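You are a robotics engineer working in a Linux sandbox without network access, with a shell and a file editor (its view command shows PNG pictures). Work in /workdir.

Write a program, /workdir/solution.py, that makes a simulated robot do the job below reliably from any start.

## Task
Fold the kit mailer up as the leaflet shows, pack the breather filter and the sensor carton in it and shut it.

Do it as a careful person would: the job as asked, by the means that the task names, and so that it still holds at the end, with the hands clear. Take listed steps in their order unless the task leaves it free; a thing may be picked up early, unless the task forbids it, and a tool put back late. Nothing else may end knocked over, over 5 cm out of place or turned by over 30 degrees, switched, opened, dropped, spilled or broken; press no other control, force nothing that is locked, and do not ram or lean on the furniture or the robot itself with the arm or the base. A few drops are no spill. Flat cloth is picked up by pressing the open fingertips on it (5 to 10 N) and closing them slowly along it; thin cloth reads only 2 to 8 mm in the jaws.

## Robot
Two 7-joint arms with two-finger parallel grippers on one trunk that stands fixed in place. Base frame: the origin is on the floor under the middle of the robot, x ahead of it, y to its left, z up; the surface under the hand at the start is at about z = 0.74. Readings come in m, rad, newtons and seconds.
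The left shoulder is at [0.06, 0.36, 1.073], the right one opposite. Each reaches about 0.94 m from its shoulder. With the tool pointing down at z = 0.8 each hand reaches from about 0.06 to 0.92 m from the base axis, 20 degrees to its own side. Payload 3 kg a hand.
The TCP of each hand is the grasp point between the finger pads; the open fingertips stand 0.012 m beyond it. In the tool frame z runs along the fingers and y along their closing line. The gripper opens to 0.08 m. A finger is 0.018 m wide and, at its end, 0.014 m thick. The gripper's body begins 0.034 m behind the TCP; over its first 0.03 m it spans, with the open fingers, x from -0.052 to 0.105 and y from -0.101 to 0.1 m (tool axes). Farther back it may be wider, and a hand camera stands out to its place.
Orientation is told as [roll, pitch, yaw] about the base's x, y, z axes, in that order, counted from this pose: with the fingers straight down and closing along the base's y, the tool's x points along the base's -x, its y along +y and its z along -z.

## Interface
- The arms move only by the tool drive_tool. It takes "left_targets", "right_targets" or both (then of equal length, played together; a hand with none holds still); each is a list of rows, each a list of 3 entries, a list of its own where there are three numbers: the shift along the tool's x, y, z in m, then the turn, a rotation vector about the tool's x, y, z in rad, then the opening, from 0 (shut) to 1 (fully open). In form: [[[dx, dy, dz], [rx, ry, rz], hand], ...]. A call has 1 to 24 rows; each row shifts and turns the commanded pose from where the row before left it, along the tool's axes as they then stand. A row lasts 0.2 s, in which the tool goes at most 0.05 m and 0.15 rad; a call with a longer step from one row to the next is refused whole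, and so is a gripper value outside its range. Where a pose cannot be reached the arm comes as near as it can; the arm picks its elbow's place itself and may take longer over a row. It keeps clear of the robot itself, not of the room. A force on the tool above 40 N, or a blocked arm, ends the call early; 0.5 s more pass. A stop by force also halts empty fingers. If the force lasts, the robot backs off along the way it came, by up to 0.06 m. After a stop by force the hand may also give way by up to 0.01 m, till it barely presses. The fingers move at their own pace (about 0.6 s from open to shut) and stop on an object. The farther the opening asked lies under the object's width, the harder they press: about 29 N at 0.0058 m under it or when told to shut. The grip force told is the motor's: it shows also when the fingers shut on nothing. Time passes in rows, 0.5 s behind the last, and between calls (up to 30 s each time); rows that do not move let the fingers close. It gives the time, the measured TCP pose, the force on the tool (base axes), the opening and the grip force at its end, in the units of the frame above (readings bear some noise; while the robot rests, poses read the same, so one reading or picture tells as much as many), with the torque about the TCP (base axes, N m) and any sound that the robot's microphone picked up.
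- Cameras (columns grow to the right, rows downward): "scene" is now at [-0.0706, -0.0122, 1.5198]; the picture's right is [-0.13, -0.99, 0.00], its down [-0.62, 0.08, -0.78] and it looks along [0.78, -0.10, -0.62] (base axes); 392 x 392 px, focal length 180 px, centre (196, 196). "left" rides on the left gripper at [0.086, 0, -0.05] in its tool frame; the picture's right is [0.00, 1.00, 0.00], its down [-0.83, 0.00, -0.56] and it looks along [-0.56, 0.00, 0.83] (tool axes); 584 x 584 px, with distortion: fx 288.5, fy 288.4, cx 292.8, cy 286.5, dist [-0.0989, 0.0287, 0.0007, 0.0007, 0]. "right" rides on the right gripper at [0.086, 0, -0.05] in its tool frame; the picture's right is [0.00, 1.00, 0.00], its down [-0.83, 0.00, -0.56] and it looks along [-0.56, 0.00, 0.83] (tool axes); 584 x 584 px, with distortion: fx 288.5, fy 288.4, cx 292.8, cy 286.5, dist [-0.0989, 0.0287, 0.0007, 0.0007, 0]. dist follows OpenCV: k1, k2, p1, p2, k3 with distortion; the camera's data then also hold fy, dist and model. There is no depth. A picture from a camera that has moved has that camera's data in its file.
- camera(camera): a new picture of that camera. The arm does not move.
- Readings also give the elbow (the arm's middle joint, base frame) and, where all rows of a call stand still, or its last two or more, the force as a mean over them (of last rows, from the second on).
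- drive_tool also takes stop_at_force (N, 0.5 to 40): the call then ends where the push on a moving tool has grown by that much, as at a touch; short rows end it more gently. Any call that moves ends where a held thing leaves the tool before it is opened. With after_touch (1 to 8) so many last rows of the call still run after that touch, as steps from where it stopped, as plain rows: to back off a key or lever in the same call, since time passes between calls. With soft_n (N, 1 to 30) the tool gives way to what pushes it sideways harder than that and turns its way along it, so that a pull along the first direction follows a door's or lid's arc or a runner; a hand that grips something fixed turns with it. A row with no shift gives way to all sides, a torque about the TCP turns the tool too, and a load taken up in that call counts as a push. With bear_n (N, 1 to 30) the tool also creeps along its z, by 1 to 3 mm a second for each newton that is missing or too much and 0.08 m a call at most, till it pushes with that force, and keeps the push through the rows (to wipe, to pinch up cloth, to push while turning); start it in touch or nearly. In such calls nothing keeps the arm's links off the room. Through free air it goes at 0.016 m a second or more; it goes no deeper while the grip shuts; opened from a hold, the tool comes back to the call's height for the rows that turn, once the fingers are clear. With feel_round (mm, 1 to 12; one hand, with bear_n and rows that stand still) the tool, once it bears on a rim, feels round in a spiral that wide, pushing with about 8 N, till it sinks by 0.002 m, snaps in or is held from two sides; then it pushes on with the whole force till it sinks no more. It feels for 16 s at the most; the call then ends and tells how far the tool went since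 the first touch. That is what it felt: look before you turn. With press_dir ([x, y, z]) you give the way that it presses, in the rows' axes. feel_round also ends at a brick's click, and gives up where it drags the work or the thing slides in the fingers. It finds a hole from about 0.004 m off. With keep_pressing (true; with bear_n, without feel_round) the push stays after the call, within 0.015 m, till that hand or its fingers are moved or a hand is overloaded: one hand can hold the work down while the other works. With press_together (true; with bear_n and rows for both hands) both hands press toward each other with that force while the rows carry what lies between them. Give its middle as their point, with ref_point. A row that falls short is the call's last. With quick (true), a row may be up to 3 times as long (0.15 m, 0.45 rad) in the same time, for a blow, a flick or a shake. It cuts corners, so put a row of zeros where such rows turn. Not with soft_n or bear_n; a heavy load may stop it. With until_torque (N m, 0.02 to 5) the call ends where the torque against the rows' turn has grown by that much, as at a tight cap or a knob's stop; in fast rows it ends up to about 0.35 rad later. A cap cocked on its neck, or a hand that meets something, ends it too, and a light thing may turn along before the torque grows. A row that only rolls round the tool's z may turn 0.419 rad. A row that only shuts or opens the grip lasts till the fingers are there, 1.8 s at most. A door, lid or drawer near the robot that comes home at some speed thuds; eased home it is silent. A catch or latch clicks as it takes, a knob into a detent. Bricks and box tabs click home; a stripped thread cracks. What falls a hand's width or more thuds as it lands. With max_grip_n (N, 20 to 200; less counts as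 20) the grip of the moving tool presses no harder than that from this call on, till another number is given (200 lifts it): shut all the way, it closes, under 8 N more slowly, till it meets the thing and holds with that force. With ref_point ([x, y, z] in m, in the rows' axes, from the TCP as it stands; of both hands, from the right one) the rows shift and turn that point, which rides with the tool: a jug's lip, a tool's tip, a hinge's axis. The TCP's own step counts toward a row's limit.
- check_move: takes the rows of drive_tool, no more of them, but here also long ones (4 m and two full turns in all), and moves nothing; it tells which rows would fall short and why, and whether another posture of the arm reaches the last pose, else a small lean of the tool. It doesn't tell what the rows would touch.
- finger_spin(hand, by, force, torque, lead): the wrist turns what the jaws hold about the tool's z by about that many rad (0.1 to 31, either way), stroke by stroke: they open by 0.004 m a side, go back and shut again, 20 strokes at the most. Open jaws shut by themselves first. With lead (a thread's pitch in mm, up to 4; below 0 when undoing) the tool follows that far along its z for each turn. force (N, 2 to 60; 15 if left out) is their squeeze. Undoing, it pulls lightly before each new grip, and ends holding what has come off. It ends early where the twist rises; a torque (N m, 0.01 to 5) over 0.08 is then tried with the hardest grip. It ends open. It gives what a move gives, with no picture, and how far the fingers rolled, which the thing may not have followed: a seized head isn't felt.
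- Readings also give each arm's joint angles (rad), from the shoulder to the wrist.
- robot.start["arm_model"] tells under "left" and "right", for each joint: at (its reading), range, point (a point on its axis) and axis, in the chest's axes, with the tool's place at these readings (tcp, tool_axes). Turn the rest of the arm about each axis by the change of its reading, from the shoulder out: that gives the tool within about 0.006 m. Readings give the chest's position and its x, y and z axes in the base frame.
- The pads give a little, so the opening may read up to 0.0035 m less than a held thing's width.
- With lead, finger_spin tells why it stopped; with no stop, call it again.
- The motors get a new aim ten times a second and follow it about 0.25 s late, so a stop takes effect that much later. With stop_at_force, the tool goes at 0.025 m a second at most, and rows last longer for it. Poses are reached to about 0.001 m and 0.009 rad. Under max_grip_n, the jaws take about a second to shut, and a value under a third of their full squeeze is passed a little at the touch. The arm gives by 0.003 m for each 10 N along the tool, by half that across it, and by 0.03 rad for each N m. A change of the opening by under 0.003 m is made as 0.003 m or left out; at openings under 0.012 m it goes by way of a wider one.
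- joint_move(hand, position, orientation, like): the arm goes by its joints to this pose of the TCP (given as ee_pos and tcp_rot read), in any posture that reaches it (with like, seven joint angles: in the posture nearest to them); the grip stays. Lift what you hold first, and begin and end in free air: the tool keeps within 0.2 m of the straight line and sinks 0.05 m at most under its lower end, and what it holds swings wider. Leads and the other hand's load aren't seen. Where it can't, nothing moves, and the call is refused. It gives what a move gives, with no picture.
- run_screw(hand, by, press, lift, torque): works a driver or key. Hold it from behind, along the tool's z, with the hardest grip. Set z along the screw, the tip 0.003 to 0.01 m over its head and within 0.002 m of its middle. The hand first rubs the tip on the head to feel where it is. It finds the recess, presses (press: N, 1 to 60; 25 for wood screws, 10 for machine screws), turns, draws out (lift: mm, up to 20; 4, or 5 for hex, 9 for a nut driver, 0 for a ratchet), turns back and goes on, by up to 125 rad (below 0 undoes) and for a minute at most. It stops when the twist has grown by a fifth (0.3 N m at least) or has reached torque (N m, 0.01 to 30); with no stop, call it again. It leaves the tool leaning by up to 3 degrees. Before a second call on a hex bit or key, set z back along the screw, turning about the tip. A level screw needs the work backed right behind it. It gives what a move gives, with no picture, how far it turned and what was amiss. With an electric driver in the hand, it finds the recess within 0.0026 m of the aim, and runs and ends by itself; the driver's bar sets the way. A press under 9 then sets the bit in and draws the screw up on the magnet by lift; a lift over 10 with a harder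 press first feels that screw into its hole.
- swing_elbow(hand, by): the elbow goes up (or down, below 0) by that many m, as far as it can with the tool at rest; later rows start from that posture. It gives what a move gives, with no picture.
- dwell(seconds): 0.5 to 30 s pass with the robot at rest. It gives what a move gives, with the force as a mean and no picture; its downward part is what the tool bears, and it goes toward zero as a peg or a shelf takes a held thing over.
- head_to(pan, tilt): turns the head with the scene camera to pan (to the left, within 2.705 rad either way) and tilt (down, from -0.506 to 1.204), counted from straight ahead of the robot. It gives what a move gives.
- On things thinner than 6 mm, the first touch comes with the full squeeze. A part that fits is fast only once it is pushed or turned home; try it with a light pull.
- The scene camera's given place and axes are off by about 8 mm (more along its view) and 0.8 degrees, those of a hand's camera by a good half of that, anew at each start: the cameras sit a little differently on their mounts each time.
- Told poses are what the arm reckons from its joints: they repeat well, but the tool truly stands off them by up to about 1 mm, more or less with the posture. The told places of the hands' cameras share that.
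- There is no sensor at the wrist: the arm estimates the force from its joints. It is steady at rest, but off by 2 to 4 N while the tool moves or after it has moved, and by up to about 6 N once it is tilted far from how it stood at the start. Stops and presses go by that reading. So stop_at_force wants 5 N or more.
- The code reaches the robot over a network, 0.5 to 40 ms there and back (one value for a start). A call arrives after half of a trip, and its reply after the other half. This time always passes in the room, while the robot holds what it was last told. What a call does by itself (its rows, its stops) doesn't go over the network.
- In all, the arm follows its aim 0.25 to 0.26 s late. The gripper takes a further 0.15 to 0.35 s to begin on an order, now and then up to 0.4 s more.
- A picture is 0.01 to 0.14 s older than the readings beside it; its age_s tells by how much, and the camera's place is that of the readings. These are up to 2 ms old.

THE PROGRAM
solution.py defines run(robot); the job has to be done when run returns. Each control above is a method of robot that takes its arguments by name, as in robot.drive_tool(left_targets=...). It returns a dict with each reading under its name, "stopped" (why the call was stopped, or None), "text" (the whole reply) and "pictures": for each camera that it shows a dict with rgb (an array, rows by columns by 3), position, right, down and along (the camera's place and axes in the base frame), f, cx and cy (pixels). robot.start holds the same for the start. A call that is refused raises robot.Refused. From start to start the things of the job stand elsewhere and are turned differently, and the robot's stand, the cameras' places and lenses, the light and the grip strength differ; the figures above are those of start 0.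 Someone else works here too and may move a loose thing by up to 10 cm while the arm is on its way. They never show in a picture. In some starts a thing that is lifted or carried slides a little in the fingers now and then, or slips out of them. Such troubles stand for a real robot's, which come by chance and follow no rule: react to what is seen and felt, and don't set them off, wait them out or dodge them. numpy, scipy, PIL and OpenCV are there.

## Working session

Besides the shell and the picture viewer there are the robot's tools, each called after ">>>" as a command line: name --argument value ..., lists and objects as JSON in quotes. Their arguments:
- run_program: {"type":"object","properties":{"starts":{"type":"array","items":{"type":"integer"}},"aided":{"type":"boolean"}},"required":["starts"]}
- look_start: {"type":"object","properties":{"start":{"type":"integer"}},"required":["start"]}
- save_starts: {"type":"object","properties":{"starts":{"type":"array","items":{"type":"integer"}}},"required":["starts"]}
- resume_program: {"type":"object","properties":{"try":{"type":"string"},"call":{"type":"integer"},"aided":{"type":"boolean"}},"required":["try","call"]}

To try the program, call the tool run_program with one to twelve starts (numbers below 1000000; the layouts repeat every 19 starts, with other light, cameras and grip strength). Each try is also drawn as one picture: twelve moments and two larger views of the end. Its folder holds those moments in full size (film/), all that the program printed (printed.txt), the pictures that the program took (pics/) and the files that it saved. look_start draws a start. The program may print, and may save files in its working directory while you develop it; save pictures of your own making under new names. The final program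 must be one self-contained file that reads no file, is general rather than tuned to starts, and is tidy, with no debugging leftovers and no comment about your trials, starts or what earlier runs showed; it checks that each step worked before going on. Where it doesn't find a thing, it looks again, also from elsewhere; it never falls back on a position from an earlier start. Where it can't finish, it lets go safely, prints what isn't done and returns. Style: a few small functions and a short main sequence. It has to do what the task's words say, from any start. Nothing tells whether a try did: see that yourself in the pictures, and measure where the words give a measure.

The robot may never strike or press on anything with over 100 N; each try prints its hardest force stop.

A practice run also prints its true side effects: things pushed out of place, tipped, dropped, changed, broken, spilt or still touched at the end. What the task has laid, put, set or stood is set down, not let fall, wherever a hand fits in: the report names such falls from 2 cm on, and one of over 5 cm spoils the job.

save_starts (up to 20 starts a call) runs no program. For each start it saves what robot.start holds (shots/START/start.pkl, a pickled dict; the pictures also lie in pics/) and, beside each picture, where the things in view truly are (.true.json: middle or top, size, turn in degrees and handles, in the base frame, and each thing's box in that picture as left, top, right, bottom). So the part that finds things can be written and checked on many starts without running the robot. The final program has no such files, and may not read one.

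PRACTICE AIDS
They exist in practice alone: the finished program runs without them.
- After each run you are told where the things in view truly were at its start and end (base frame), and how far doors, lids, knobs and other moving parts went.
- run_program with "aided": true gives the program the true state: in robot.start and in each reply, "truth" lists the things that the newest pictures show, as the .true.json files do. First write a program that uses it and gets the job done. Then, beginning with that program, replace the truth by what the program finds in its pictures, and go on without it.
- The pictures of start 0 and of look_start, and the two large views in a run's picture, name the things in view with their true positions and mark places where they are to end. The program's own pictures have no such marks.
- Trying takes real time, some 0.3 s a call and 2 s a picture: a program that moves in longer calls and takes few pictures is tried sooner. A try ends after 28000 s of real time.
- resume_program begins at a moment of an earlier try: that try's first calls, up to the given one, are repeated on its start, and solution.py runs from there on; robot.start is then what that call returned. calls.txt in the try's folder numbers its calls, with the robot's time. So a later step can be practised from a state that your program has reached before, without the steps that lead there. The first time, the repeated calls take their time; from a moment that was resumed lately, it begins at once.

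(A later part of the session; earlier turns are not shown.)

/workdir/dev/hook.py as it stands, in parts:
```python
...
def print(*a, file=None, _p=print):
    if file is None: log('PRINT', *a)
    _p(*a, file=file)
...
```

>>> run_program --starts '[7,17,6,18,10,2]' --aided true

```text
start 7: the program ran to its end; ended at 337 s after 164 calls; force stops 0; side effects: none; picture: runs/105_start7/film.png
truly, at the start (base frame, m): kit mailer middle [0.393, 0.014, 0.741], turned -118.0 degrees; breather filter middle [0.605, 0.224, 0.76], turned -116.0 degrees; kit mailer inside top [0.396, 0.012, 0.743], turned -118.0 degrees; sensor carton middle [0.591, -0.316, 0.754], turned -40.0 degrees; kit mailer tuck flap middle [0.645, -0.123, 0.741], turned to -0.0 degrees (shut 90.0, open 0.0); kit mailer right lid wing middle [0.508, -0.185, 0.741], turned to 0.0 degrees (shut 90.0, open 0.0); kit mailer left inner wall middle [0.492, 0.198, 0.741], turned to 0.0 degrees (shut 90.0, open 0.0); kit mailer left wall top middle [0.476, 0.168, 0.741], turned to 0.0 degrees (shut 90.0, open 0.0); kit mailer lid middle [0.564, -0.079, 0.741], turned to -0.0 degrees (shut 90.0, open 0.0); kit mailer left outer wall middle [0.459, 0.137, 0.741], turned to 0.0 degrees (shut 90.0, open 0.0); kit mailer left back ear middle [0.542, 0.087, 0.741], turned to 0.0 degrees (shut 90.0, open 0.0); kit mailer left front ear middle [0.372, 0.179, 0.741], turned to -0.0 degrees (shut 90.0, open 0.0); kit mailer right back ear middle [0.413, -0.151, 0.741], turned to 0.0 degrees (shut 90.0, open 0.0); kit mailer back wall middle [0.479, -0.033, 0.741], turned to -0.0 degrees (shut 90.0, open 0.0); kit mailer left lid wing middle [0.622, 0.027, 0.741], turned to 0.0 degrees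 (shut 90.0, open 0.0); leaflet middle [0.844, 0.006, 0.873], turned -89.0 degrees
truly, at the end (base frame, m): kit mailer middle [0.358, 0.026, 0.741], turned -89.0 degrees; breather filter middle [0.589, 0.43, 0.76], turned -116.0 degrees; kit mailer inside top [0.362, 0.026, 0.743], turned -89.0 degrees; sensor carton middle [0.592, -0.43, 0.754], turned 0.0 degrees; kit mailer left lid wing middle [0.407, 0.147, 0.869], turned to 0.2 degrees (shut 90.0, open 0.0); kit mailer left back ear middle [0.432, 0.16, 0.772], turned to -16.6 degrees (shut 90.0, open 0.0); kit mailer left inner wall middle [0.355, 0.235, 0.742], turned to -0.1 degrees (shut 90.0, open 0.0); kit mailer right lid wing middle [0.41, -0.094, 0.869], turned to 0.0 degrees (shut 90.0, open 0.0); kit mailer left wall top middle [0.356, 0.201, 0.742], turned to 0.1 degrees (shut 90.0, open 0.0); kit mailer right inner wall middle [0.36, -0.183, 0.742], turned to 0.2 degrees (shut 90.0, open 0.0); kit mailer right back ear middle [0.434, -0.107, 0.772], turned to -16.6 degrees (shut 90.0, open 0.0); kit mailer left outer wall middle [0.356, 0.166, 0.742], turned to 0.2 degrees (shut 90.0, open 0.0); kit mailer right wall top middle [0.36, -0.149, 0.742], turned to -0.1 degrees (shut 90.0, open 0.0); kit mailer tuck flap middle [0.385, 0.026, 0.957], turned to 1.2 degrees (shut 90.0, open 0.0); kit mailer left front ear middle [0.279, 0.159, 0.771], turned to -16.7 degrees (shut 90.0, open 0.0); kit mailer lid middle [0.409, 0.027, 0.867], turned to 15.1 degrees (shut 90.0, open 0.0)
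truly, parts that move: kit mailer tuck flap turns from 90 (shut) to 0 (open) degrees: -0 at the start, -14 to 30.9 on the way, 1.2 at the end; kit mailer right lid wing turns from 90 (shut) to 0 (open) degrees: 0 at the start, 0 to 0 on the way, 0 at the end; kit mailer left inner wall turns from 90 (shut) to 0 (open) degrees: 0 at the start, -0.1 to 0 on the way, -0.1 at the end; kit mailer left wall top turns from 90 (shut) to 0 (open) degrees: 0 at the start, 0 to 0.2 on the way, 0.1 at the end; kit mailer lid turns from 90 (shut) to 0 (open) degrees: -0 at the start, -0 to 37.8 on the way, 15.1 at the end; kit mailer left outer wall turns from 90 (shut) to 0 (open) degrees: 0 at the start, 0 to 0.3 on the way, 0.2 at the end; kit mailer left back ear turns from 90 (shut) to 0 (open) degrees: 0 at the start, -39.7 to 0.3 on the way, -16.6 at the end; kit mailer left front ear turns from 90 (shut) to 0 (open) degrees: -0 at the start, -38.9 to -0 on the way, -16.7 at the end
fold the left ears: a hand did not get to its place
fold the left ears: a hand did not get to its place
fold the left ears: a hand did not get to its place
fold the left ears: a hand did not get to its place

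start 17: the program ran to its end; ended at 393 s after 195 calls; force stops 0; side effects: none; picture: runs/105_start17/film.png
truly, at the start (base frame, m): kit mailer middle [0.47, -0.099, 0.741], turned 35.0 degrees; breather filter middle [0.738, 0.15, 0.76], turned -76.0 degrees; kit mailer inside top [0.467, -0.095, 0.743], turned 35.0 degrees; sensor carton middle [0.493, -0.381, 0.754], turned 135.0 degrees; kit mailer right inner wall middle [0.641, 0.021, 0.741], turned to 0.0 degrees (shut 90.0, open 0.0); kit mailer right back ear middle [0.525, 0.058, 0.741], turned to 0.0 degrees (shut 90.0, open 0.0); kit mailer right lid wing middle [0.457, 0.131, 0.741], turned to 0.0 degrees (shut 90.0, open 0.0); kit mailer right wall top middle [0.613, 0.001, 0.741], turned to 0.0 degrees (shut 90.0, open 0.0); kit mailer left front ear middle [0.414, -0.255, 0.741], turned to -0.0 degrees (shut 90.0, open 0.0); kit mailer right outer wall middle [0.584, -0.019, 0.741], turned to 0.0 degrees (shut 90.0, open 0.0); kit mailer front wall middle [0.525, -0.179, 0.741], turned to 0.0 degrees (shut 90.0, open 0.0); label roll middle [0.93, 0.31, 0.77], turned -90.0 degrees; kit mailer left outer wall middle [0.355, -0.179, 0.741], turned to 0.0 degrees (shut 90.0, open 0.0); kit mailer left wall top middle [0.326, -0.198, 0.741], turned to 0.0 degrees (shut 90.0, open 0.0); kit mailer right front ear middle [0.635, -0.101, 0.741], turned to -0.0 degrees (shut 90.0, open 0.0); kit mailer left inner wall middle [0.298, -0.218, 0.741], turned to 0.0 degrees (shut 90.0, open 0.0)
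truly, at the end (base frame, m): kit mailer middle [0.356, 0.026, 0.741], turned -90.0 degrees; breather filter middle [0.59, 0.43, 0.76], turned -76.0 degrees; kit mailer inside top [0.36, 0.026, 0.743], turned -90.0 degrees; sensor carton middle [0.592, -0.429, 0.754], turned 180.0 degrees; kit mailer left lid wing middle [0.405, 0.147, 0.869], turned to 0.2 degrees (shut 90.0, open 0.0); kit mailer left back ear middle [0.431, 0.16, 0.772], turned to -17.6 degrees (shut 90.0, open 0.0); kit mailer left inner wall middle [0.355, 0.235, 0.742], turned to 0.1 degrees (shut 90.0, open 0.0); kit mailer right lid wing middle [0.406, -0.094, 0.869], turned to 0.2 degrees (shut 90.0, open 0.0); kit mailer left wall top middle [0.355, 0.201, 0.742], turned to 0.1 degrees (shut 90.0, open 0.0); kit mailer right inner wall middle [0.357, -0.183, 0.742], turned to 0.2 degrees (shut 90.0, open 0.0); kit mailer right back ear middle [0.432, -0.107, 0.772], turned to -17.6 degrees (shut 90.0, open 0.0); kit mailer left outer wall middle [0.355, 0.166, 0.742], turned to 0.3 degrees (shut 90.0, open 0.0); kit mailer right wall top middle [0.357, -0.149, 0.742], turned to -0.1 degrees (shut 90.0, open 0.0); kit mailer tuck flap middle [0.381, 0.026, 0.957], turned to 1.3 degrees (shut 90.0, open 0.0); kit mailer left front ear middle [0.278, 0.159, 0.771], turned to -17.6 degrees (shut 90.0, open 0.0); kit mailer lid middle [0.406, 0.026, 0.867], turned to 15.0 degrees (shut 90.0, open 0.0)
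truly, parts that move: kit mailer right inner wall turns from 90 (shut) to 0 (open) degrees: 0 at the start, 0 to 3.7 on the way, 0.2 at the end; kit mailer right back ear turns from 90 (shut) to 0 (open) degrees: 0 at the start, -41.7 to 1.3 on the way, -17.6 at the end; kit mailer right lid wing turns from 90 (shut) to 0 (open) degrees: 0 at the start, 0 to 0.2 on the way, 0.2 at the end; kit mailer right wall top turns from 90 (shut) to 0 (open) degrees: 0 at the start, -0.3 to 2.4 on the way, -0.1 at the end; kit mailer left front ear turns from 90 (shut) to 0 (open) degrees: -0 at the start, -40.9 to -0 on the way, -17.6 at the end; kit mailer right outer wall turns from 90 (shut) to 0 (open) degrees: 0 at the start, -7.1 to 0.3 on the way, 0 at the end; kit mailer front wall turns from 90 (shut) to 0 (open) degrees: 0 at the start, 0 to 151.8 on the way, 86.5 at the end; kit mailer left outer wall turns from 90 (shut) to 0 (open) degrees: 0 at the start, 0 to 0.4 on the way, 0.3 at the end
stand the filter aside: the fingers missed the filter
stand the filter aside: the fingers met something at the filter
fold the left ears: a hand did not get to its place
fold the left ears: a hand did not get to its place
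fold the left ears: a hand did not get to its place
fold the left ears: a hand did not get to its place

start 6: the program ran to its end; ended at 345 s after 164 calls; force stops 0; side effects: none; picture: runs/105_start6/film.png
truly, at the start (base frame, m): kit mailer middle [0.438, 0.148, 0.741], turned -116.0 degrees; breather filter middle [0.688, 0.268, 0.76], turned 164.0 degrees; kit mailer inside top [0.441, 0.146, 0.743], turned -116.0 degrees; sensor carton middle [0.671, -0.141, 0.754], turned 105.0 degrees; kit mailer right back ear middle [0.464, -0.016, 0.741], turned to 0.0 degrees (shut 90.0, open 0.0); kit mailer right lid wing middle [0.56, -0.047, 0.741], turned to 0.0 degrees (shut 90.0, open 0.0); kit mailer right wall top middle [0.36, -0.009, 0.741], turned to 0.0 degrees (shut 90.0, open 0.0); kit mailer right outer wall middle [0.375, 0.022, 0.741], turned to 0.0 degrees (shut 90.0, open 0.0); kit mailer right inner wall middle [0.345, -0.04, 0.741], turned to 0.0 degrees (shut 90.0, open 0.0); kit mailer back wall middle [0.526, 0.104, 0.741], turned to -0.0 degrees (shut 90.0, open 0.0); kit mailer lid middle [0.612, 0.061, 0.741], turned to -0.0 degrees (shut 90.0, open 0.0); kit mailer tuck flap middle [0.695, 0.02, 0.741], turned to -0.0 degrees (shut 90.0, open 0.0); kit mailer right front ear middle [0.291, 0.07, 0.741], turned to -0.0 degrees (shut 90.0, open 0.0); kit mailer front wall middle [0.35, 0.191, 0.741], turned to 0.0 degrees (shut 90.0, open 0.0); kit mailer left lid wing middle [0.667, 0.169, 0.741], turned to 0.0 degrees (shut 90.0, open 0.0); kit mailer left back ear middle [0.584, 0.226, 0.741], turned to 0.0 degrees (shut 90.0, open 0.0)
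truly, at the end (base frame, m): kit mailer middle [0.357, 0.026, 0.741], turned -90.0 degrees; breather filter middle [0.588, 0.431, 0.76], turned 164.0 degrees; kit mailer inside top [0.361, 0.026, 0.743], turned -90.0 degrees; sensor carton middle [0.588, -0.43, 0.754], turned 0.0 degrees; kit mailer left lid wing middle [0.409, 0.147, 0.869], turned to 0.3 degrees (shut 90.0, open 0.0); kit mailer left back ear middle [0.432, 0.16, 0.772], turned to -15.3 degrees (shut 90.0, open 0.0); kit mailer left inner wall middle [0.357, 0.235, 0.742], turned to -0.0 degrees (shut 90.0, open 0.0); kit mailer right lid wing middle [0.41, -0.094, 0.869], turned to 0.1 degrees (shut 90.0, open 0.0); kit mailer left wall top middle [0.357, 0.201, 0.742], turned to 0.1 degrees (shut 90.0, open 0.0); kit mailer right inner wall middle [0.358, -0.183, 0.742], turned to 0.3 degrees (shut 90.0, open 0.0); kit mailer right back ear middle [0.432, -0.108, 0.772], turned to -15.4 degrees (shut 90.0, open 0.0); kit mailer left outer wall middle [0.357, 0.166, 0.742], turned to 0.2 degrees (shut 90.0, open 0.0); kit mailer right wall top middle [0.358, -0.149, 0.742], turned to -0.0 degrees (shut 90.0, open 0.0); kit mailer tuck flap middle [0.388, 0.026, 0.958], turned to 1.3 degrees (shut 90.0, open 0.0); kit mailer left front ear middle [0.28, 0.159, 0.771], turned to -16.0 degrees (shut 90.0, open 0.0); kit mailer lid middle [0.41, 0.026, 0.868], turned to 14.3 degrees (shut 90.0, open 0.0)
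truly, parts that move: kit mailer right back ear turns from 90 (shut) to 0 (open) degrees: 0 at the start, -37.4 to 1.3 on the way, -15.4 at the end; kit mailer right lid wing turns from 90 (shut) to 0 (open) degrees: 0 at the start, 0 to 0.1 on the way, 0.1 at the end; kit mailer right wall top turns from 90 (shut) to 0 (open) degrees: 0 at the start, -0.3 to 1.6 on the way, -0 at the end; kit mailer right outer wall turns from 90 (shut) to 0 (open) degrees: 0 at the start, -5 to 0.6 on the way, 0 at the end; kit mailer right inner wall turns from 90 (shut) to 0 (open) degrees: 0 at the start, 0 to 2.4 on the way, 0.3 at the end; kit mailer back wall turns from 90 (shut) to 0 (open) degrees: -0 at the start, -0.2 to 150.8 on the way, 88.9 at the end; kit mailer lid turns from 90 (shut) to 0 (open) degrees: -0 at the start, -0 to 36.2 on the way, 14.3 at the end; kit mailer tuck flap turns from 90 (shut) to 0 (open) degrees: -0 at the start, -13.9 to 35.5 on the way, 1.3 at the end
fold the left ears: a hand did not get to its place
fold the left ears: a hand did not get to its place
fold the left ears: a hand did not get to its place
fold the left ears: a hand did not get to its place

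start 18: the program ran to its end; ended at 971 s after 436 calls; force stops 0; side effects: none; picture: runs/105_start18/film.png
truly, at the start (base frame, m): kit mailer middle [0.498, 0.097, 0.741], turned -54.0 degrees; breather filter middle [0.825, 0.341, 0.76], turned 87.0 degrees; kit mailer inside top [0.501, 0.099, 0.743], turned -54.0 degrees; sensor carton middle [0.704, -0.174, 0.754], turned 171.0 degrees; kit mailer right inner wall middle [0.621, -0.072, 0.741], turned to 0.0 degrees (shut 90.0, open 0.0); kit mailer right wall top middle [0.601, -0.044, 0.741], turned to 0.0 degrees (shut 90.0, open 0.0); kit mailer right outer wall middle [0.58, -0.016, 0.741], turned to 0.0 degrees (shut 90.0, open 0.0); kit mailer right front ear middle [0.499, -0.069, 0.741], turned to -0.0 degrees (shut 90.0, open 0.0); kit mailer right back ear middle [0.655, 0.045, 0.741], turned to 0.0 degrees (shut 90.0, open 0.0); kit mailer right lid wing middle [0.727, 0.115, 0.741], turned to 0.0 degrees (shut 90.0, open 0.0); kit mailer front wall middle [0.419, 0.039, 0.741], turned to 0.0 degrees (shut 90.0, open 0.0); kit mailer back wall middle [0.577, 0.155, 0.741], turned to -0.0 degrees (shut 90.0, open 0.0); clipboard middle [0.94, -0.36, 0.749], turned -85.0 degrees
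truly, at the end (base frame, m): kit mailer middle [0.844, 0.021, 0.741], turned -91.0 degrees; breather filter middle [0.833, 0.09, 0.763], turned 85.0 degrees; kit mailer inside top [0.848, 0.021, 0.743], turned -91.0 degrees; sensor carton middle [0.831, -0.03, 0.757], turned -179.0 degrees
truly, parts that move: kit mailer right inner wall turns from 90 (shut) to 0 (open) degrees: 0 at the start, 0 to 105.8 on the way, 90.2 at the end; kit mailer right wall top turns from 90 (shut) to 0 (open) degrees: 0 at the start, -0.3 to 94.1 on the way, 89.1 at the end; kit mailer right outer wall turns from 90 (shut) to 0 (open) degrees: 0 at the start, -5.1 to 90.5 on the way, 89.6 at the end; kit mailer right front ear turns from 90 (shut) to 0 (open) degrees: -0 at the start, -35 to 167.5 on the way, 89.6 at the end; kit mailer right back ear turns from 90 (shut) to 0 (open) degrees: 0 at the start, -41.3 to 155.1 on the way, 89.6 at the end; kit mailer right lid wing turns from 90 (shut) to 0 (open) degrees: 0 at the start, -0.9 to 144.9 on the way, 88.1 at the end; kit mailer front wall turns from 90 (shut) to 0 (open) degrees: 0 at the start, 0 to 150.3 on the way, 90.6 at the end; kit mailer back wall turns from 90 (shut) to 0 (open) degrees: -0 at the start, -0.1 to 151.8 on the way, 90.7 at the end
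stand the carton aside: the carton has been moved
shut the lid: the lid crease stands at 45 degrees
shut the lid: the lid crease stands at 48 degrees
shut the lid: the lid crease stands at 55 degrees
shut the lid: the lid crease stands at 44 degrees

start 10: the program ran to its end; ended at 776 s after 354 calls; force stops 1, the hardest at 40 N; side effects: none; picture: runs/105_start10/film.png
truly, at the start (base frame, m): kit mailer middle [0.532, 0.044, 0.741], turned 91.0 degrees; breather filter middle [0.748, 0.299, 0.76], turned -73.0 degrees; kit mailer inside top [0.528, 0.044, 0.743], turned 91.0 degrees; sensor carton middle [0.458, -0.287, 0.754], turned 132.0 degrees; kit mailer right inner wall middle [0.53, 0.253, 0.741], turned to 0.0 degrees (shut 90.0, open 0.0); kit mailer right wall top middle [0.531, 0.219, 0.741], turned to 0.0 degrees (shut 90.0, open 0.0); kit mailer right outer wall middle [0.531, 0.184, 0.741], turned to 0.0 degrees (shut 90.0, open 0.0); kit mailer right front ear middle [0.628, 0.179, 0.741], turned to -0.0 degrees (shut 90.0, open 0.0); kit mailer left inner wall middle [0.534, -0.165, 0.741], turned to 0.0 degrees (shut 90.0, open 0.0); kit mailer right back ear middle [0.434, 0.178, 0.741], turned to 0.0 degrees (shut 90.0, open 0.0); kit mailer left wall top middle [0.534, -0.131, 0.741], turned to 0.0 degrees (shut 90.0, open 0.0); kit mailer left outer wall middle [0.534, -0.096, 0.741], turned to 0.0 degrees (shut 90.0, open 0.0); kit mailer left front ear middle [0.63, -0.09, 0.741], turned to -0.0 degrees (shut 90.0, open 0.0); kit mailer left back ear middle [0.437, -0.092, 0.741], turned to 0.0 degrees (shut 90.0, open 0.0); kit mailer right lid wing middle [0.335, 0.162, 0.741], turned to 0.0 degrees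 (shut 90.0, open 0.0); kit mailer front wall middle [0.63, 0.045, 0.741], turned to 0.0 degrees (shut 90.0, open 0.0)
truly, at the end (base frame, m): kit mailer middle [0.539, 0.017, 0.741], turned -89.0 degrees; kit mailer left wall top middle [0.538, 0.122, 0.805], turned to 90.0 degrees (shut 90.0, open 0.0); kit mailer left outer wall middle [0.537, 0.126, 0.773], turned to 89.6 degrees (shut 90.0, open 0.0); kit mailer left inner wall middle [0.538, 0.119, 0.773], turned to 89.4 degrees (shut 90.0, open 0.0); kit mailer right wall top middle [0.54, -0.088, 0.805], turned to 89.4 degrees (shut 90.0, open 0.0); kit mailer right outer wall middle [0.54, -0.091, 0.773], turned to 89.6 degrees (shut 90.0, open 0.0); kit mailer right inner wall middle [0.54, -0.084, 0.774], turned to 90.0 degrees (shut 90.0, open 0.0); kit mailer right lid wing middle [0.54, -0.08, 0.779], turned to 89.1 degrees (shut 90.0, open 0.0); kit mailer lid middle [0.539, 0.017, 0.802], turned to 90.9 degrees (shut 90.0, open 0.0); kit mailer front wall middle [0.472, 0.016, 0.773], turned to 89.3 degrees (shut 90.0, open 0.0)
truly, parts that move: kit mailer right inner wall turns from 90 (shut) to 0 (open) degrees: 0 at the start, -0.1 to 103.3 on the way, 90 at the end; kit mailer right wall top turns from 90 (shut) to 0 (open) degrees: 0 at the start, -0.4 to 90.6 on the way, 89.4 at the end; kit mailer right outer wall turns from 90 (shut) to 0 (open) degrees: 0 at the start, -6.5 to 90.4 on the way, 89.6 at the end; kit mailer right front ear turns from 90 (shut) to 0 (open) degrees: -0 at the start, -33.8 to 166 on the way, 89.6 at the end; kit mailer left inner wall turns from 90 (shut) to 0 (open) degrees: 0 at the start, -0.1 to 102.5 on the way, 89.4 at the end; kit mailer right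 back ear turns from 90 (shut) to 0 (open) degrees: 0 at the start, -38.2 to 154.5 on the way, 89.6 at the end; kit mailer left wall top turns from 90 (shut) to 0 (open) degrees: 0 at the start, 0 to 99.3 on the way, 90 at the end; kit mailer left outer wall turns from 90 (shut) to 0 (open) degrees: 0 at the start, 0 to 90.4 on the way, 89.6 at the end

start 2: the program ran to its end; ended at 860 s after 383 calls; force stops 2, the hardest at 40 N; side effects: none; picture: runs/105_start2/film.png
truly, at the start (base frame, m): kit mailer middle [0.422, -0.05, 0.741], turned -69.0 degrees; breather filter middle [0.649, 0.281, 0.76], turned 39.0 degrees; kit mailer inside top [0.426, -0.049, 0.743], turned -69.0 degrees; sensor carton middle [0.664, -0.278, 0.754], turned 23.0 degrees; kit mailer left lid wing middle [0.563, 0.132, 0.741], turned to 0.0 degrees (shut 90.0, open 0.0); kit mailer right inner wall middle [0.496, -0.246, 0.741], turned to 0.0 degrees (shut 90.0, open 0.0); kit mailer tuck flap middle [0.691, 0.051, 0.741], turned to -0.0 degrees (shut 90.0, open 0.0); kit mailer right wall top middle [0.484, -0.214, 0.741], turned to 0.0 degrees (shut 90.0, open 0.0); kit mailer right back ear middle [0.56, -0.142, 0.741], turned to 0.0 degrees (shut 90.0, open 0.0); kit mailer lid middle [0.604, 0.018, 0.741], turned to 0.0 degrees (shut 90.0, open 0.0); kit mailer left back ear middle [0.465, 0.11, 0.741], turned to 0.0 degrees (shut 90.0, open 0.0); kit mailer right outer wall middle [0.472, -0.181, 0.741], turned to 0.0 degrees (shut 90.0, open 0.0); kit mailer right lid wing middle [0.648, -0.094, 0.741], turned to 0.0 degrees (shut 90.0, open 0.0); kit mailer back wall middle [0.514, -0.016, 0.741], turned to -0.0 degrees (shut 90.0,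 open 0.0); kit mailer right front ear middle [0.379, -0.211, 0.741], turned to -0.0 degrees (shut 90.0, open 0.0); kit mailer left outer wall middle [0.373, 0.08, 0.741], turned to 0.0 degrees (shut 90.0, open 0.0)
truly, at the end (base frame, m): kit mailer middle [0.535, 0.015, 0.741], turned -89.0 degrees; kit mailer left wall top middle [0.533, 0.12, 0.805], turned to 89.6 degrees (shut 90.0, open 0.0); kit mailer left outer wall middle [0.533, 0.123, 0.773], turned to 89.6 degrees (shut 90.0, open 0.0); kit mailer left inner wall middle [0.533, 0.116, 0.774], turned to 89.8 degrees (shut 90.0, open 0.0); kit mailer right wall top middle [0.538, -0.09, 0.805], turned to 89.0 degrees (shut 90.0, open 0.0); kit mailer right outer wall middle [0.538, -0.094, 0.773], turned to 89.6 degrees (shut 90.0, open 0.0); kit mailer right inner wall middle [0.538, -0.087, 0.774], turned to 90.3 degrees (shut 90.0, open 0.0); kit mailer right lid wing middle [0.537, -0.083, 0.779], turned to 89.1 degrees (shut 90.0, open 0.0); kit mailer lid middle [0.536, 0.015, 0.802], turned to 90.9 degrees (shut 90.0, open 0.0)
truly, parts that move: kit mailer left lid wing turns from 90 (shut) to 0 (open) degrees: 0 at the start, 0 to 145.2 on the way, 89.1 at the end; kit mailer right inner wall turns from 90 (shut) to 0 (open) degrees: 0 at the start, 0 to 108.5 on the way, 90.3 at the end; kit mailer tuck flap turns from 90 (shut) to 0 (open) degrees: -0 at the start, -14.3 to 123.9 on the way, 88.7 at the end; kit mailer right wall top turns from 90 (shut) to 0 (open) degrees: 0 at the start, -0.3 to 94.4 on the way, 89 at the end; kit mailer right back ear turns from 90 (shut) to 0 (open) degrees: 0 at the start, -41.2 to 156.6 on the way, 89.6 at the end; kit mailer lid turns from 90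 (shut) to 0 (open) degrees: 0 at the start, -17.9 to 90.9 on the way, 90.9 at the end; kit mailer left back ear turns from 90 (shut) to 0 (open) degrees: 0 at the start, -41.2 to 153.1 on the way, 89.6 at the end; kit mailer right outer wall turns from 90 (shut) to 0 (open) degrees: 0 at the start, -6.4 to 90.4 on the way, 89.6 at the end
fold the wings and the flap: the right wing crease stands at 84 degrees
```

```bash
cd /workdir && ./sm 6 "LOOK.*lid=[5-9][0-9]\|LOOK.*front=" 200
```

```text
# runs/105_start10
  37 LOOK [532.4  43.7 180.6] err [0.2 0.1 0.1] front=-0(0) n=590 2s
  57 LOOK [529.6  45.1 181.3] err [0.  0.7 0. ] front=14(14) n=335 1s
  58 ! raise_front:701 stopped in row 15 (left hand): the force on the tool passed its limit at 40 N 
  74 LOOK [527.9  43.  181.4] err [-0.5 -0.1  0.1] front=87(87) n=503 2s
  135 LOOK [411.7  64.5   0.3] err [-0.3  0.5  0.3] back=90(89) lid=14(15) front=86(86) flap=1(1) n=566 5s
  348 LOOK [538.1  16.8   0.9] err [-0.5 -0.4  0.1] lid=90(91) n=382 3s
DONE 776.1 {'ri': 90, 'rt': 89, 'ro': 90, 'rfe': 90, 'li': 89, 'rbe': 90, 'lt': 90, 'lo': 90, 'lfe': 90, 'lbe': 90, 'rw': 89, 'front': 89, 'back': 91, 'lw': 89, 'lid': 91, 'flap': 89} {'filter': array
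== 14 shut the lid call 333 t=727
# runs/105_start17
PRINT stand the filter aside: the fingers missed the filter
  44 ! pick_up:580 stopped in row 8 (left hand): the force on the tool changed by as much as was asked; the commanded pose now lies on the row's line, as far along as th
PRINT stand the filter aside: the fingers met something at the filter
  67 LOOK [470.5 -98.2 125.1] err [1.  0.4 0.4] front=0(0) n=569 2s
  87 LOOK [467.8 -97.5 124.7] err [-0.6 -0.5  0.4] front=16(15) n=336 2s
  103 LOOK [468.  -95.7 124.5] err [0.6 0.3 0.3] front=89(88) n=511 2s
  163 LOOK [356.1  25.9   0.5] err [ 0.1 -0.1  0.5] back=91(90) lid=14(15) front=86(86) flap=3(1) n=523 5s
  164 ! take_hold:771 right hand out of reach, approached as far as the arm can: row 6 (row 6: the arm would meet the robot's body; short by 0.011 m and 0.017 rad)
PRINT fold the left ears: a hand did not get to its place
  172 LOOK [355.9  25.6   0.5] err [-0.1 -0.4  0.5] front=87(86) back=91(90) lid=14(15) flap=3(1) lfe=-17(-18) lbe=-18(-18) rfe=-19(-18) rbe=-17(-18) n=615 7s
  173 ! take_hold:771 right hand out of reach, approached as far as the arm can: row 6 (row 6: the arm would meet the robot's body; short by 0.011 m and 0.017 rad)
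PRINT fold the left ears: a hand did not get to its place
  181 LOOK [355.7  25.4   0.5] err [-0.3 -0.6  0.5] front=87(86) back=91(90) lid=14(15) flap=3(1) lfe=-18(-18) lbe=-18(-18) rfe=-19(-18) rbe=-18(-18) n=623 7s
  182 ! take_hold:771 right hand out of reach, approached as far as the arm can: row 6 (row 6: the arm would meet the robot's body; short by 0.012 m and 0.017 rad)
PRINT fold the left ears: a hand did not get to its place
  190 LOOK [355.7  25.5   0.5] err [-0.3 -0.5  0.5] front=87(86) back=91(90) lid=14(15) flap=3(1) lfe=-17(-18) lbe=-18(-18) rfe=-19(-18) rbe=-17(-18) n=621 7s
  191 ! take_hold:771 right hand out of reach, approached as far as the arm can: row 6 (row 6: the arm would meet the robot's body; short by 0.011 m and 0.017 rad)
PRINT fold the left ears: a hand did not get to its place
== 6 fold the left ears call 163 t=328
# runs/105_start18
PRINT stand the carton aside: the carton has been moved
  51 LOOK [497.3  96.7  36.3] err [-0.3  0.1 -0.1] front=1(0) n=597 3s
  71 LOOK [498.1  98.   35.8] err [-0.7 -0.  -0. ] front=15(15) n=356 1s
  87 LOOK [496.8  97.5  35.6] err [-0.2  0.3  0.1] front=87(88) n=614 3s
  146 LOOK [428.   77.8   0.6] err [-0.  -0.2 -0.4] back=91(90) lid=14(14) front=82(86) flap=1(1) n=356 5s
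  351 ! shut_lid:1060 stopped in row 7 (left hand): the held thing left the tool
PRINT shut the lid: the lid crease stands at 45 degrees
  371 LOOK [553.7  16.7   0.8] err [-0.5  0.1  0.3] front=89(91) back=92(91) lid=54(54) flap=48(49) lfe=85(90) lbe=87(90) lo=91(90) lt=89(90) li=90(89) lw=88(88) rfe=86(90) rbe=87(90) ro=90(90) rt=89(
PRINT shut the lid: the lid crease stands at 48 degrees
  394 LOOK [652.7  21.3   0.5] err [-1.5 -0.5 -0.1] front=90(91) back=90(91) lid=55(54) flap=62(63) lfe=86(90) lbe=87(90) lo=89(90) lt=89(90) li=90(89) lw=88(88) rfe=87(90) rbe=87(90) ro=137(90) rt=89
  408 LOOK [745.3  21.9   1.1] err [-4.8 -1.   0.6] lid=55(54) n=227 3s
PRINT shut the lid: the lid crease stands at 55 degrees
  417 LOOK [749.4  22.8   0.4] err [-0.8 -0.2 -0.2] front=89(91) back=91(91) lid=55(54) flap=62(63) lfe=86(90) lbe=87(90) lo=89(90) lt=89(90) li=90(89) lw=87(88) rfe=86(90) rbe=87(90) ro=139(90) rt=89
PRINT shut the lid: the lid crease stands at 44 degrees
== 14 shut the lid call 346 t=745
# runs/105_start2
  37 LOOK [421.4 -51.5  20.7] err [-0.6 -1.1  0.2] front=1(0) n=582 3s
  57 LOOK [422.1 -50.2  20.2] err [-1.1 -0.4 -0.1] front=15(14) n=335 1s
  73 LOOK [421.9 -50.7  20.2] err [-0.7 -0.7  0.1] front=86(87) n=631 3s
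  102 ! prise_up:663 stopped in row 9 (left hand): the force on the tool passed its limit at 40 N 
  103 ! prise_up:663 stopped in row 1 (left hand): the force on the tool passed its limit at 40 N 
  134 LOOK [401.5  60.9   0.9] err [-1.5 -1.1 -0.1] back=90(90) lid=15(15) front=85(85) flap=1(1) n=544 5s
PRINT fold the wings and the flap: the right wing crease stands at 84 degrees
  342 LOOK [525.4  15.    0.2] err [-0.2 -1.4 -0.1] front=89(90) back=91(91) lid=-2(-2) flap=38(38) lfe=91(90) lbe=86(90) lo=89(90) lt=90(90) li=90(90) lw=87(87) rfe=90(90) rbe=88(90) ro=90(90) rt=90(
  377 LOOK [534.3  13.2   1.3] err [-1.1 -1.6 -0. ] lid=90(91) n=419 3s
DONE 859.9 {'lw': 89, 'ri': 90, 'flap': 89, 'rt': 89, 'rbe': 90, 'lid': 91, 'lbe': 90, 'ro': 90, 'rw': 89, 'back': 91, 'rfe': 90, 'lo': 90, 'li': 90, 'front': 89, 'lfe': 90, 'lt': 90} {'filter': array
== 14 shut the lid call 362 t=810
# runs/105_start6
  37 LOOK [437.9 146.5 -26.3] err [ 0.3 -1.4  0.3] front=1(0) n=711 3s
  57 LOOK [439.8 145.6 -26. ] err [ 0.2 -1.4  0. ] front=15(15) n=438 2s
  73 LOOK [438.5 146.1 -25.9] err [ 0.3 -1.2 -0. ] front=88(88) n=665 2s
  84 ! let_go:793 left hand out of reach, approached as far as the arm can: row 5 (row 5: joint 5, 6 at its end (1 is at the shoulder); short by 0.018 m and 0.0 rad)
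  85 ! home:251 left hand out of reach, approached as far as the arm can: row 1 (row 1: joint 5, 6 at its end (1 is at the shoulder); short by 0.018 m and 0.017 rad)
  132 LOOK [357.1  24.9   0.2] err [ 0.1 -1.1  0.2] back=89(89) lid=14(14) front=86(86) flap=1(1) n=579 5s
  133 ! take_hold:771 right hand out of reach, approached as far as the arm can: row 6 (row 6: the arm would meet the robot's body; short by 0.011 m and 0.017 rad)
PRINT fold the left ears: a hand did not get to its place
  141 LOOK [356.9  24.9   0.2] err [-0.1 -1.1  0.2] front=87(86) back=89(89) lid=14(14) flap=1(1) lfe=-15(-16) lbe=-16(-15) rfe=-14(-16) rbe=-15(-15) n=647 7s
  142 ! take_hold:771 right hand out of reach, approached as far as the arm can: row 6 (row 6: the arm would meet the robot's body; short by 0.014 m and 0.017 rad)
PRINT fold the left ears: a hand did not get to its place
  150 LOOK [356.7  25.    0.2] err [-0.3 -1.   0.2] front=87(86) back=89(89) lid=14(14) flap=1(1) lfe=-15(-16) lbe=-15(-15) rfe=-15(-16) rbe=-15(-15) n=649 6s
  151 ! take_hold:771 right hand out of reach, approached as far as the arm can: row 6 (row 6: the arm would meet the robot's body; short by 0.012 m and 0.017 rad)
PRINT fold the left ears: a hand did not get to its place
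  159 LOOK [356.9  25.    0.2] err [-0.1 -1.   0.2] front=87(86) back=89(89) lid=14(14) flap=1(1) lfe=-15(-16) lbe=-16(-15) rfe=-15(-16) rbe=-15(-15) n=651 6s
  160 ! take_hold:771 right hand out of reach, approached as far as the arm can: row 6 (row 6: the arm would meet the robot's body; short by 0.012 m and 0.017 rad)
PRINT fold the left ears: a hand did not get to its place
== 6 fold the left ears call 132 t=282
# runs/105_start7
  37 LOOK [392.3  13.4 -28.4] err [-0.3 -0.5  0.1] front=1(0) n=617 3s
  57 LOOK [393.4  11.5 -27.7] err [-1.2 -1.5  0.1] front=17(16) n=369 1s
  73 LOOK [393.1  12.3 -27.7] err [-0.6 -0.7  0. ] front=87(88) n=627 2s
  84 ! let_go:793 left hand out of reach, approached as far as the arm can: row 5 (row 5: joint 5, 6 at its end (1 is at the shoulder); short by 0.011 m and 0.017 rad)
  85 ! home:251 left hand out of reach, approached as far as the arm can: row 1 (row 1: joint 5, 6 at its end (1 is at the shoulder); short by 0.023 m and 0.017 rad)
  132 LOOK [356.6  25.3   0.7] err [-1.4 -0.7 -0.3] back=90(89) lid=15(15) front=86(86) flap=0(1) n=547 5s
  133 ! take_hold:771 right hand out of reach, approached as far as the arm can: row 6 (row 6: the arm would meet the robot's body; short by 0.011 m and 0.017 rad)
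PRINT fold the left ears: a hand did not get to its place
  141 LOOK [356.6  24.7   0.6] err [-1.4 -1.3 -0.4] front=86(86) back=90(89) lid=15(15) flap=-0(1) lfe=-16(-17) lbe=-17(-17) rfe=-17(-17) rbe=-17(-17) n=627 7s
  142 ! take_hold:771 right hand out of reach, approached as far as the arm can: row 6 (row 6: the arm would meet the robot's body; short by 0.012 m and 0.017 rad)
PRINT fold the left ears: a hand did not get to its place
  150 LOOK [356.4  25.    0.6] err [-1.6 -1.  -0.4] front=86(86) back=90(89) lid=15(15) flap=0(1) lfe=-17(-17) lbe=-17(-17) rfe=-17(-17) rbe=-16(-17) n=638 7s
  151 ! take_hold:771 right hand out of reach, approached as far as the arm can: row 6 (row 6: the arm would meet the robot's body; short by 0.012 m and 0.017 rad)
PRINT fold the left ears: a hand did not get to its place
  159 LOOK [356.5  25.2   0.6] err [-1.5 -0.8 -0.4] front=86(86) back=90(89) lid=15(15) flap=0(1) lfe=-17(-17) lbe=-17(-17) rfe=-17(-17) rbe=-16(-17) n=635 7s
  160 ! take_hold:771 right hand out of reach, approached as far as the arm can: row 6 (row 6: the arm would meet the robot's body; short by 0.009 m and 0.017 rad)
PRINT fold the left ears: a hand did not get to its place
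== 6 fold the left ears call 132 t=270
```

```bash
cd /workdir && awk '/== 14/,/WITHDRAW/' runs/105_start18/log.txt | cut -c1-200; awk '/== 14/,/DONE/' runs/105_start10/log.txt | cut -c1-200;  awk '/== 13/,/== 14/' runs/105_start2/log.txt | cut -c1-170 | head -40; grep -n "" solution.py | sed -n 1060p; sed -n '351,352p' runs/105_start18/calls.txt | cut -c1-600
```

```text
== 14 shut the lid call 346 t=745
  348 shut_lid:1057 flap=87 l[ 51.   0. 199.] F[-2.  0.  4.]
  349 shut_lid:1059 lid=9 flap=116 @[545.   15.    3.6] l[ 54.   1. 166.] F[ 0. -2.  6.]
  351 ! shut_lid:1060 stopped in row 7 (left hand): the held thing left the tool
  351 shut_lid:1060 lw=88 lid=67 flap=90 @[551.8  16.4   0.5] l[-28.   0.  94.] F[0. 3. 4.]
  352 shut_lid:1060 lid=72 flap=82 @[557.6  17.4   0.3] l[-28.   1.  86.] F[-0.  3.  4.] r[  25. -190.  380.] F[1. 2. 1.]
  353 shut_lid:1062 lid=78 flap=62 l[-35.   1.  98.] F[ 2. -2. -1.]
  354 shut_lid:1063 lid=86 flap=51 l[-28.  -0.  70.] F[-3. -1. 10.]
  355 shut_lid:1064 flap=41 l[-28.  -0.  68.] F[-6.  4. 23.]
  356 shut_lid:1065 lid=80 flap=49 l[-28.   1.  81.] F[ 1. -1.  1.]
  357 shut_lid:1066 lid=54 @[554.2  16.6   0.5] l[-28.   0. 181.] F[ 0.  0. -0.]
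  362 LOOK [551.4  16.1   0.7] err [-2.7 -0.6  0.2] lid=45(54) n=388 3s
PRINT shut the lid: the lid crease stands at 45 degrees
  362 WITHDRAW
== 14 shut the lid call 333 t=727
  335 shut_lid:1057 flap=86 l[ 50.   0. 200.] F[-0. -2.  5.]
  336 shut_lid:1059 lid=0 flap=123 l[ 52.   1. 166.] F[-1. -3.  5.]
  338 shut_lid:1060 rw=88 lid=67 @[533.6  17.    0.8] l[-30.   1.  88.] F[ 1. -1.  3.] w40/3
  339 shut_lid:1062 lw=89 lid=73 flap=101 l[-38.   1.  99.] F[-3. -1.  1.]
  340 shut_lid:1063 lid=87 flap=92 @[538.6  17.2   0.8] l[-30.   1.  69.] F[ 1. -0.  3.]
  341 shut_lid:1064 lid=91 flap=89 l[-30.   0.  64.] F[0. 0. 7.]
  348 LOOK [538.1  16.8   0.9] err [-0.5 -0.4  0.1] lid=90(91) n=382 3s
  348 WITHDRAW
DONE 776.1 {'ri': 90, 'rt': 89, 'ro': 90, 'rfe': 90, 'li': 89, 'rbe': 90, 'lt': 90, 'lo': 90, 'lfe': 90, 'lbe': 90, 'rw': 89, 'front': 89, 'back': 91, 'lw': 89, 'lid': 91, 'flap': 89} {'filter': array
== 13 fold the wings and the flap call 301 t=628
  304 take_hold:773 lid=1 r[ 65. -60. 215.] F[ 0. -1.  1.] w3/39
  306 fold_wing:899 @[519.3  14.9   0.1] l[100. 125. 150.] F[ 1.  0. -1.]
  308 fold_wing:900 lw=145 @[525.2  18.   -3.2] l[ 41.  75. 151.] F[-3.  5.  0.]
  310 fold_wing:902 lw=87 l[ 35. 126. 150.] F[ 1. -1.  0.]
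  311 fold_wing:903 @[522.7  16.   -0.8] l[ 16. 246. 191.] F[ 1. -1.  0.]
  314 take_hold:773 flap=-1 l[ 65.  60. 217.] F[ 3.  1. -1.] w3/39
  322 fold_wing:900 rw=139 @[528.   14.5   3.8] r[ 41. -76. 150.] F[-6. -6.  0.]
  324 fold_wing:902 rw=84 @[526.3  14.    0.9] r[  35. -127.  150.] F[ 1. -0.  2.]
  326 crease_flap:1017 lid=-12 l[104.  60. 213.] F[ 3.  2. 18.] w3/39
  327 crease_flap:1018 flap=80 l[ 77.  59. 199.] F[ 3. -1. 16.] w3/39
  328 crease_flap:1019 flap=39 lid=-2 back=91 l[ 60.  59. 213.] F[ 2. -1. -1.] w3/40
  329 crease_flap:1020 @[525.7  16.4   0.3] l[ 60.  60. 212.] F[ 1. -1. -1.]
  335 LOOK [524.1  15.3   0.2] err [-1.6 -1.1 -0.1] lid=-1(-2) flap=38(38) lw=88(87) rw=84(84) n=608 5s
PRINT fold the wings and the flap: the right wing crease stands at 84 degrees
  335 WITHDRAW
  342 LOOK [525.4  15.    0.2] err [-0.2 -1.4 -0.1] front=89(90) back=91(91) lid=-2(-2) flap=38(38) lfe=91(90) lbe=86(90) lo=89(90) lt=90(90) li=90(90) lw=87(87) rfe=90(9
  344 take_hold:772 flap=33 @[530.2  18.6  -2.1] l[ 66.  60. 217.] F[-0.  0.  1.]
  345 take_hold:773 flap=2 @[522.6  16.2   0.3] l[ 67.  61. 220.] F[1. 1. 5.] w3/38
  349 fold_wing:900 flap=5 rw=144 @[527.6  13.4   3.3] r[ 42. -75. 150.] F[-3. -4.  1.]
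  351 fold_wing:902 rw=86 r[  37. -127.  151.] F[ 1. -1.  2.]
  353 crease_flap:1017 lid=-18 @[524.8  14.4   1.5] l[109.  61. 213.] F[ 5.  3. 17.] w3/38
  354 crease_flap:1018 flap=84 l[ 80.  60. 197.] F[ 4.  1. 12.] w3/39
  355 crease_flap:1019 flap=46 lid=-8 @[522.4  15.2   0.8] l[ 63.  60. 214.] F[ 2. -1.  1.] w3/39
  356 crease_flap:1020 flap=41 lid=-2 l[ 63.  60. 214.] F[ 2. -1. -1.]
  362 LOOK [522.4  13.9   0.7] err [ 0.  -1.3 -0.1] lid=-3(-2) flap=41(41) lw=87(87) rw=87(86) n=593 5s
== 14 shut the lid call 362 t=810
1060:    arms.move('left', [straddling(a, 128, 42, 42) for a in np.linspace(lid, 68, 17)[1:]], 8, 3.5)
351 766.6 s drive_tool
352 768.3 s drive_tool
```

```bash
cd /workdir && awk '/== 2/,/== 3/' runs/105_start17/log.txt | cut -c1-220;  awk '/== 1 /,/== 2/' runs/105_start18/log.txt | cut -c1-200;  awk '/== 1 /,/== 2/' runs/101_start17/log.txt | cut -c1-200
```

```text
== 2 stand the filter aside call 22 t=40
  24 items filter [738.  151.2   0.   48. ] err[0.  1.2] 76 z20 carton [ 598.9 -392.1  177.    45. ] err[ 6.9 36.9] -3 z14
  26 items filter [736.6 153.4   0.   48. ] err[-1.4  3.4] 76 z20
PRINT stand the filter aside: the fingers missed the filter
  28 WITHDRAW
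  37 LOOK [470.1 -98.2 125.1] err [0.6 0.4 0.4] n=577 2s
  39 items filter [821.2 171.5   0.   48. ] err[-0.8  2.5] 75 z20 carton [ 602.8 -383.3  169.1   45. ] err[10.8 45.7] -11 z14
  41 items filter [821.6 171.1   0.   48. ] err[-0.4  2.1] 75 z20 carton [ 603.4 -379.5  171.9   45. ] err[11.4 49.5] -8 z14
  43 items filter [818.2 166.8   0.   48. ] err[-3.8 -2.2] 75 z20
  44 ! pick_up:580 stopped in row 8 (left hand): the force on the tool changed by as much as was asked; the commanded pose now lies on the row's line, as far along as th
PRINT stand the filter aside: the fingers met something at the filter
  44 WITHDRAW
  52 LOOK [470.3 -97.9 125.1] err [0.8 0.7 0.4] n=577 2s
  54 items filter [821.6 171.1   0.   48. ] err[-0.4  2.1] 75 z20 carton [ 607.2 -383.7  162.6   45. ] err[15.2 45.3] -17 z14
  56 items filter [822. 170.   0.  48.] err[0. 1.] 75 z20
== 3 raise the front wall call 63 t=117
== 1 stand the carton aside call 11 t=19 edge 355 err [-0.1 -0.1 -0.1]
  13 items filter [824.2 336.5   0.   48. ] err[-0.8 -4.5] -87 z20 carton [ 704.7 -170.6  170.5   45. ] err[0.7 3.4] -0 z14
  15 items carton [ 658.5 -195.5  171.9   45. ] err[3.5 4.5] -0 z14
PRINT stand the carton aside: the carton has been moved
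  15 WITHDRAW
  23 LOOK [497.2  96.5  36.2] err [-0.5 -0.1 -0.2] n=606 2s
  25 items filter [824.2 335.8   0.   48. ] err[-0.8 -5.2] -87 z20 carton [ 625.6 -207.9  178.9   45. ] err[ 3.6 10.1] 6 z14
  27 items filter [822.9 334.7   0.   48. ] err[-2.1 -6.3] -87 z20 carton [ 623.9 -214.7  173.4   45. ] err[1.9 3.3] 0 z14
  29 items carton [ 618.2 -216.   172.9   45. ] err[-3.8  2. ] -0 z14
== 2 stand the filter aside call 36 t=62
== 1 stand the carton aside call 11 t=18 edge 255 err [1.1 1.4 0.4]
  13 items carton [ 493.9 -379.4  135.    45. ] err[0.9 1.6] 0 z14
  15 items carton [ 493.9 -373.4  135.    45. ] err[0.9 7.6] 0 z14
PRINT stand the carton aside: the fingers missed the carton
  17 WITHDRAW
```

```bash
cd /workdir && ls runs/105_start17/pics | head -40 | tr '\n' ' '; python3 - <<'E'
from PIL import Image
import glob
fs=sorted(glob.glob('/workdir/runs/105_start17/pics/*.png'))
print(len(fs))
E
sed -n 40,46p runs/105_start17/calls.txt; grep -A3 "44" runs/105_start17/printed.txt | head
```

```text
000_left.json 000_left.png 000_right.json 000_right.png 000_scene.json 000_scene.png 007_scene.json 007_scene.png 009_left.json 009_left.png 010_right.json 010_right.png 013_left.json 013_left.png 014_right.json 014_right.png 016_right.json 016_right.png 019_right.json 019_right.png 030_left.json 030_left.png 033_left.json 033_left.png 045_left.json 045_left.png 046_right.json 046_right.png 047_scene.json 047_scene.png 049_left.json 049_left.png 052_left.json 052_left.png 054_left.json 054_left.png 064_left.json 064_left.png 065_right.json 065_right.png 46
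40 71.0 s drive_tool
41 71.1 s camera
42 74.6 s drive_tool
43 74.6 s camera
44 78.3 s drive_tool
45 80.9 s drive_tool
46 83.8 s drive_tool
```

```bash
cd /workdir && python3 - <<'E'
from PIL import Image
ims=[Image.open(f'/workdir/runs/105_start17/pics/{n}.png').resize((500,500)) for n in ('047_scene','052_left','054_left')]
W=Image.new('RGB',(1500,500)); [W.paste(i,(500*k,0)) for k,i in enumerate(ims)]; W.save('/tmp/a.png')
E
```

```text
(no output)
```

View /tmp/a.png

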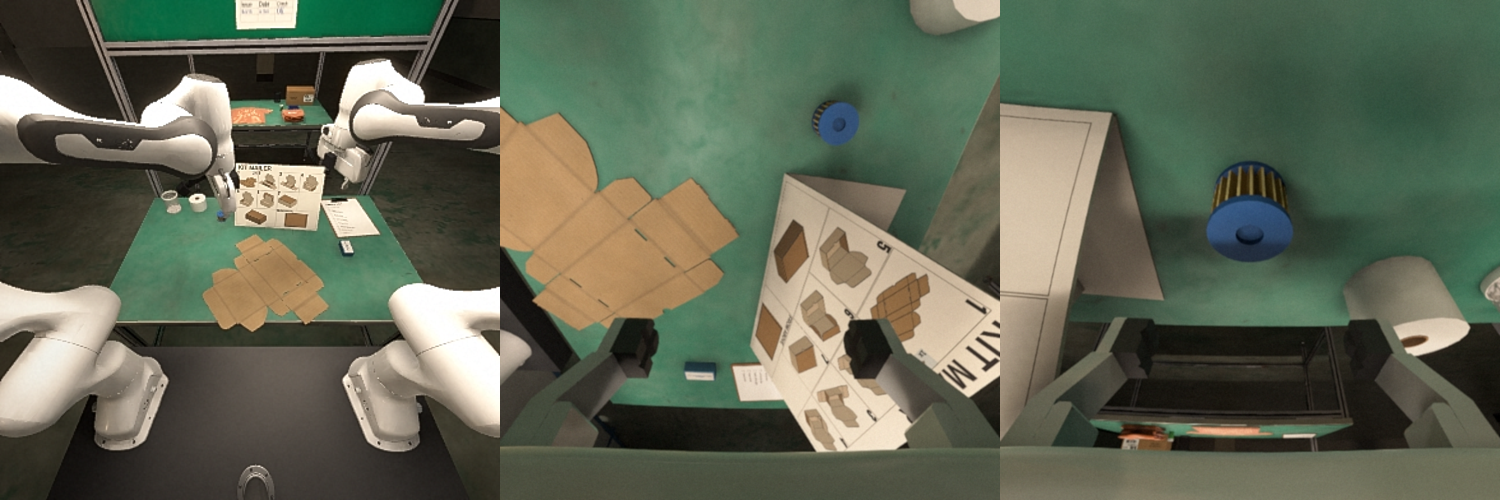

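```bash
cd /workdir && python3 - <<'E'
import json,glob,numpy as np
for s in range(19):
    T={}
    for f in glob.glob(f'shots/{s}/**/*.true.json',recursive=True):
        d=json.load(open(f)); d=d['things'] if isinstance(d,dict) else d
        T.update({t['name']:t for t in d})
    def g(n):
        t=T.get(n)
        return f"{n.split()[-1][:4]} ({t['centre'][0]*1e3:.0f},{t['centre'][1]*1e3:.0f},{t.get('yaw',0):.0f})" if t else ''
    print(s,*[g(n) for n in T if not n.startswith('kit mailer')], np.round(np.array(T['leaflet']['size'])*1e3) if s<2 and 'leaflet' in T else '')
print({n:np.round(np.array(t['size'])*1e3).tolist() for n,t in T.items() if not n.startswith('kit') and 'size' in t})
E
```

```text
0 filt (686,250,163) cart (662,-178,0) 
1 filt (539,289,150) cart (723,-167,-176) 
2 filt (649,281,39) cart (664,-278,23) 
3 filt (649,157,23) cart (486,-415,47) 
4 filt (636,248,-158) cart (784,-176,113) 
5 filt (624,299,147) cart (549,-281,-116) 
6 filt (688,268,164) cart (671,-141,105) 
7 filt (605,224,-116) cart (591,-316,-40) leaf (844,6,-89) 
8 filt (569,263,-19) cart (569,-448,-150) 
9 filt (614,255,-113) cart (775,-148,47) 
10 filt (748,299,-73) cart (458,-287,132) 
11 filt (633,460,-52) cart (605,-182,-158) 
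12 filt (603,263,-115) cart (508,-367,5) 
13 filt (862,405,-38) cart (811,-165,-27) 
14 filt (706,189,-114) cart (609,-325,-123) 
15 filt (718,256,-127) cart (710,-196,59) 
16 filt (684,320,79) cart (723,-152,-150) 
17 filt (738,150,-76) cart (493,-381,135) roll (930,310,-90) 
18 filt (825,341,87) cart (704,-174,171) clip (940,-360,-85) 
{'breather filter': [48.0, 48.0, 40.0], 'sensor carton': [80.0, 45.0, 28.0], 'clipboard': [228.0, 320.0, 18.0]}
```

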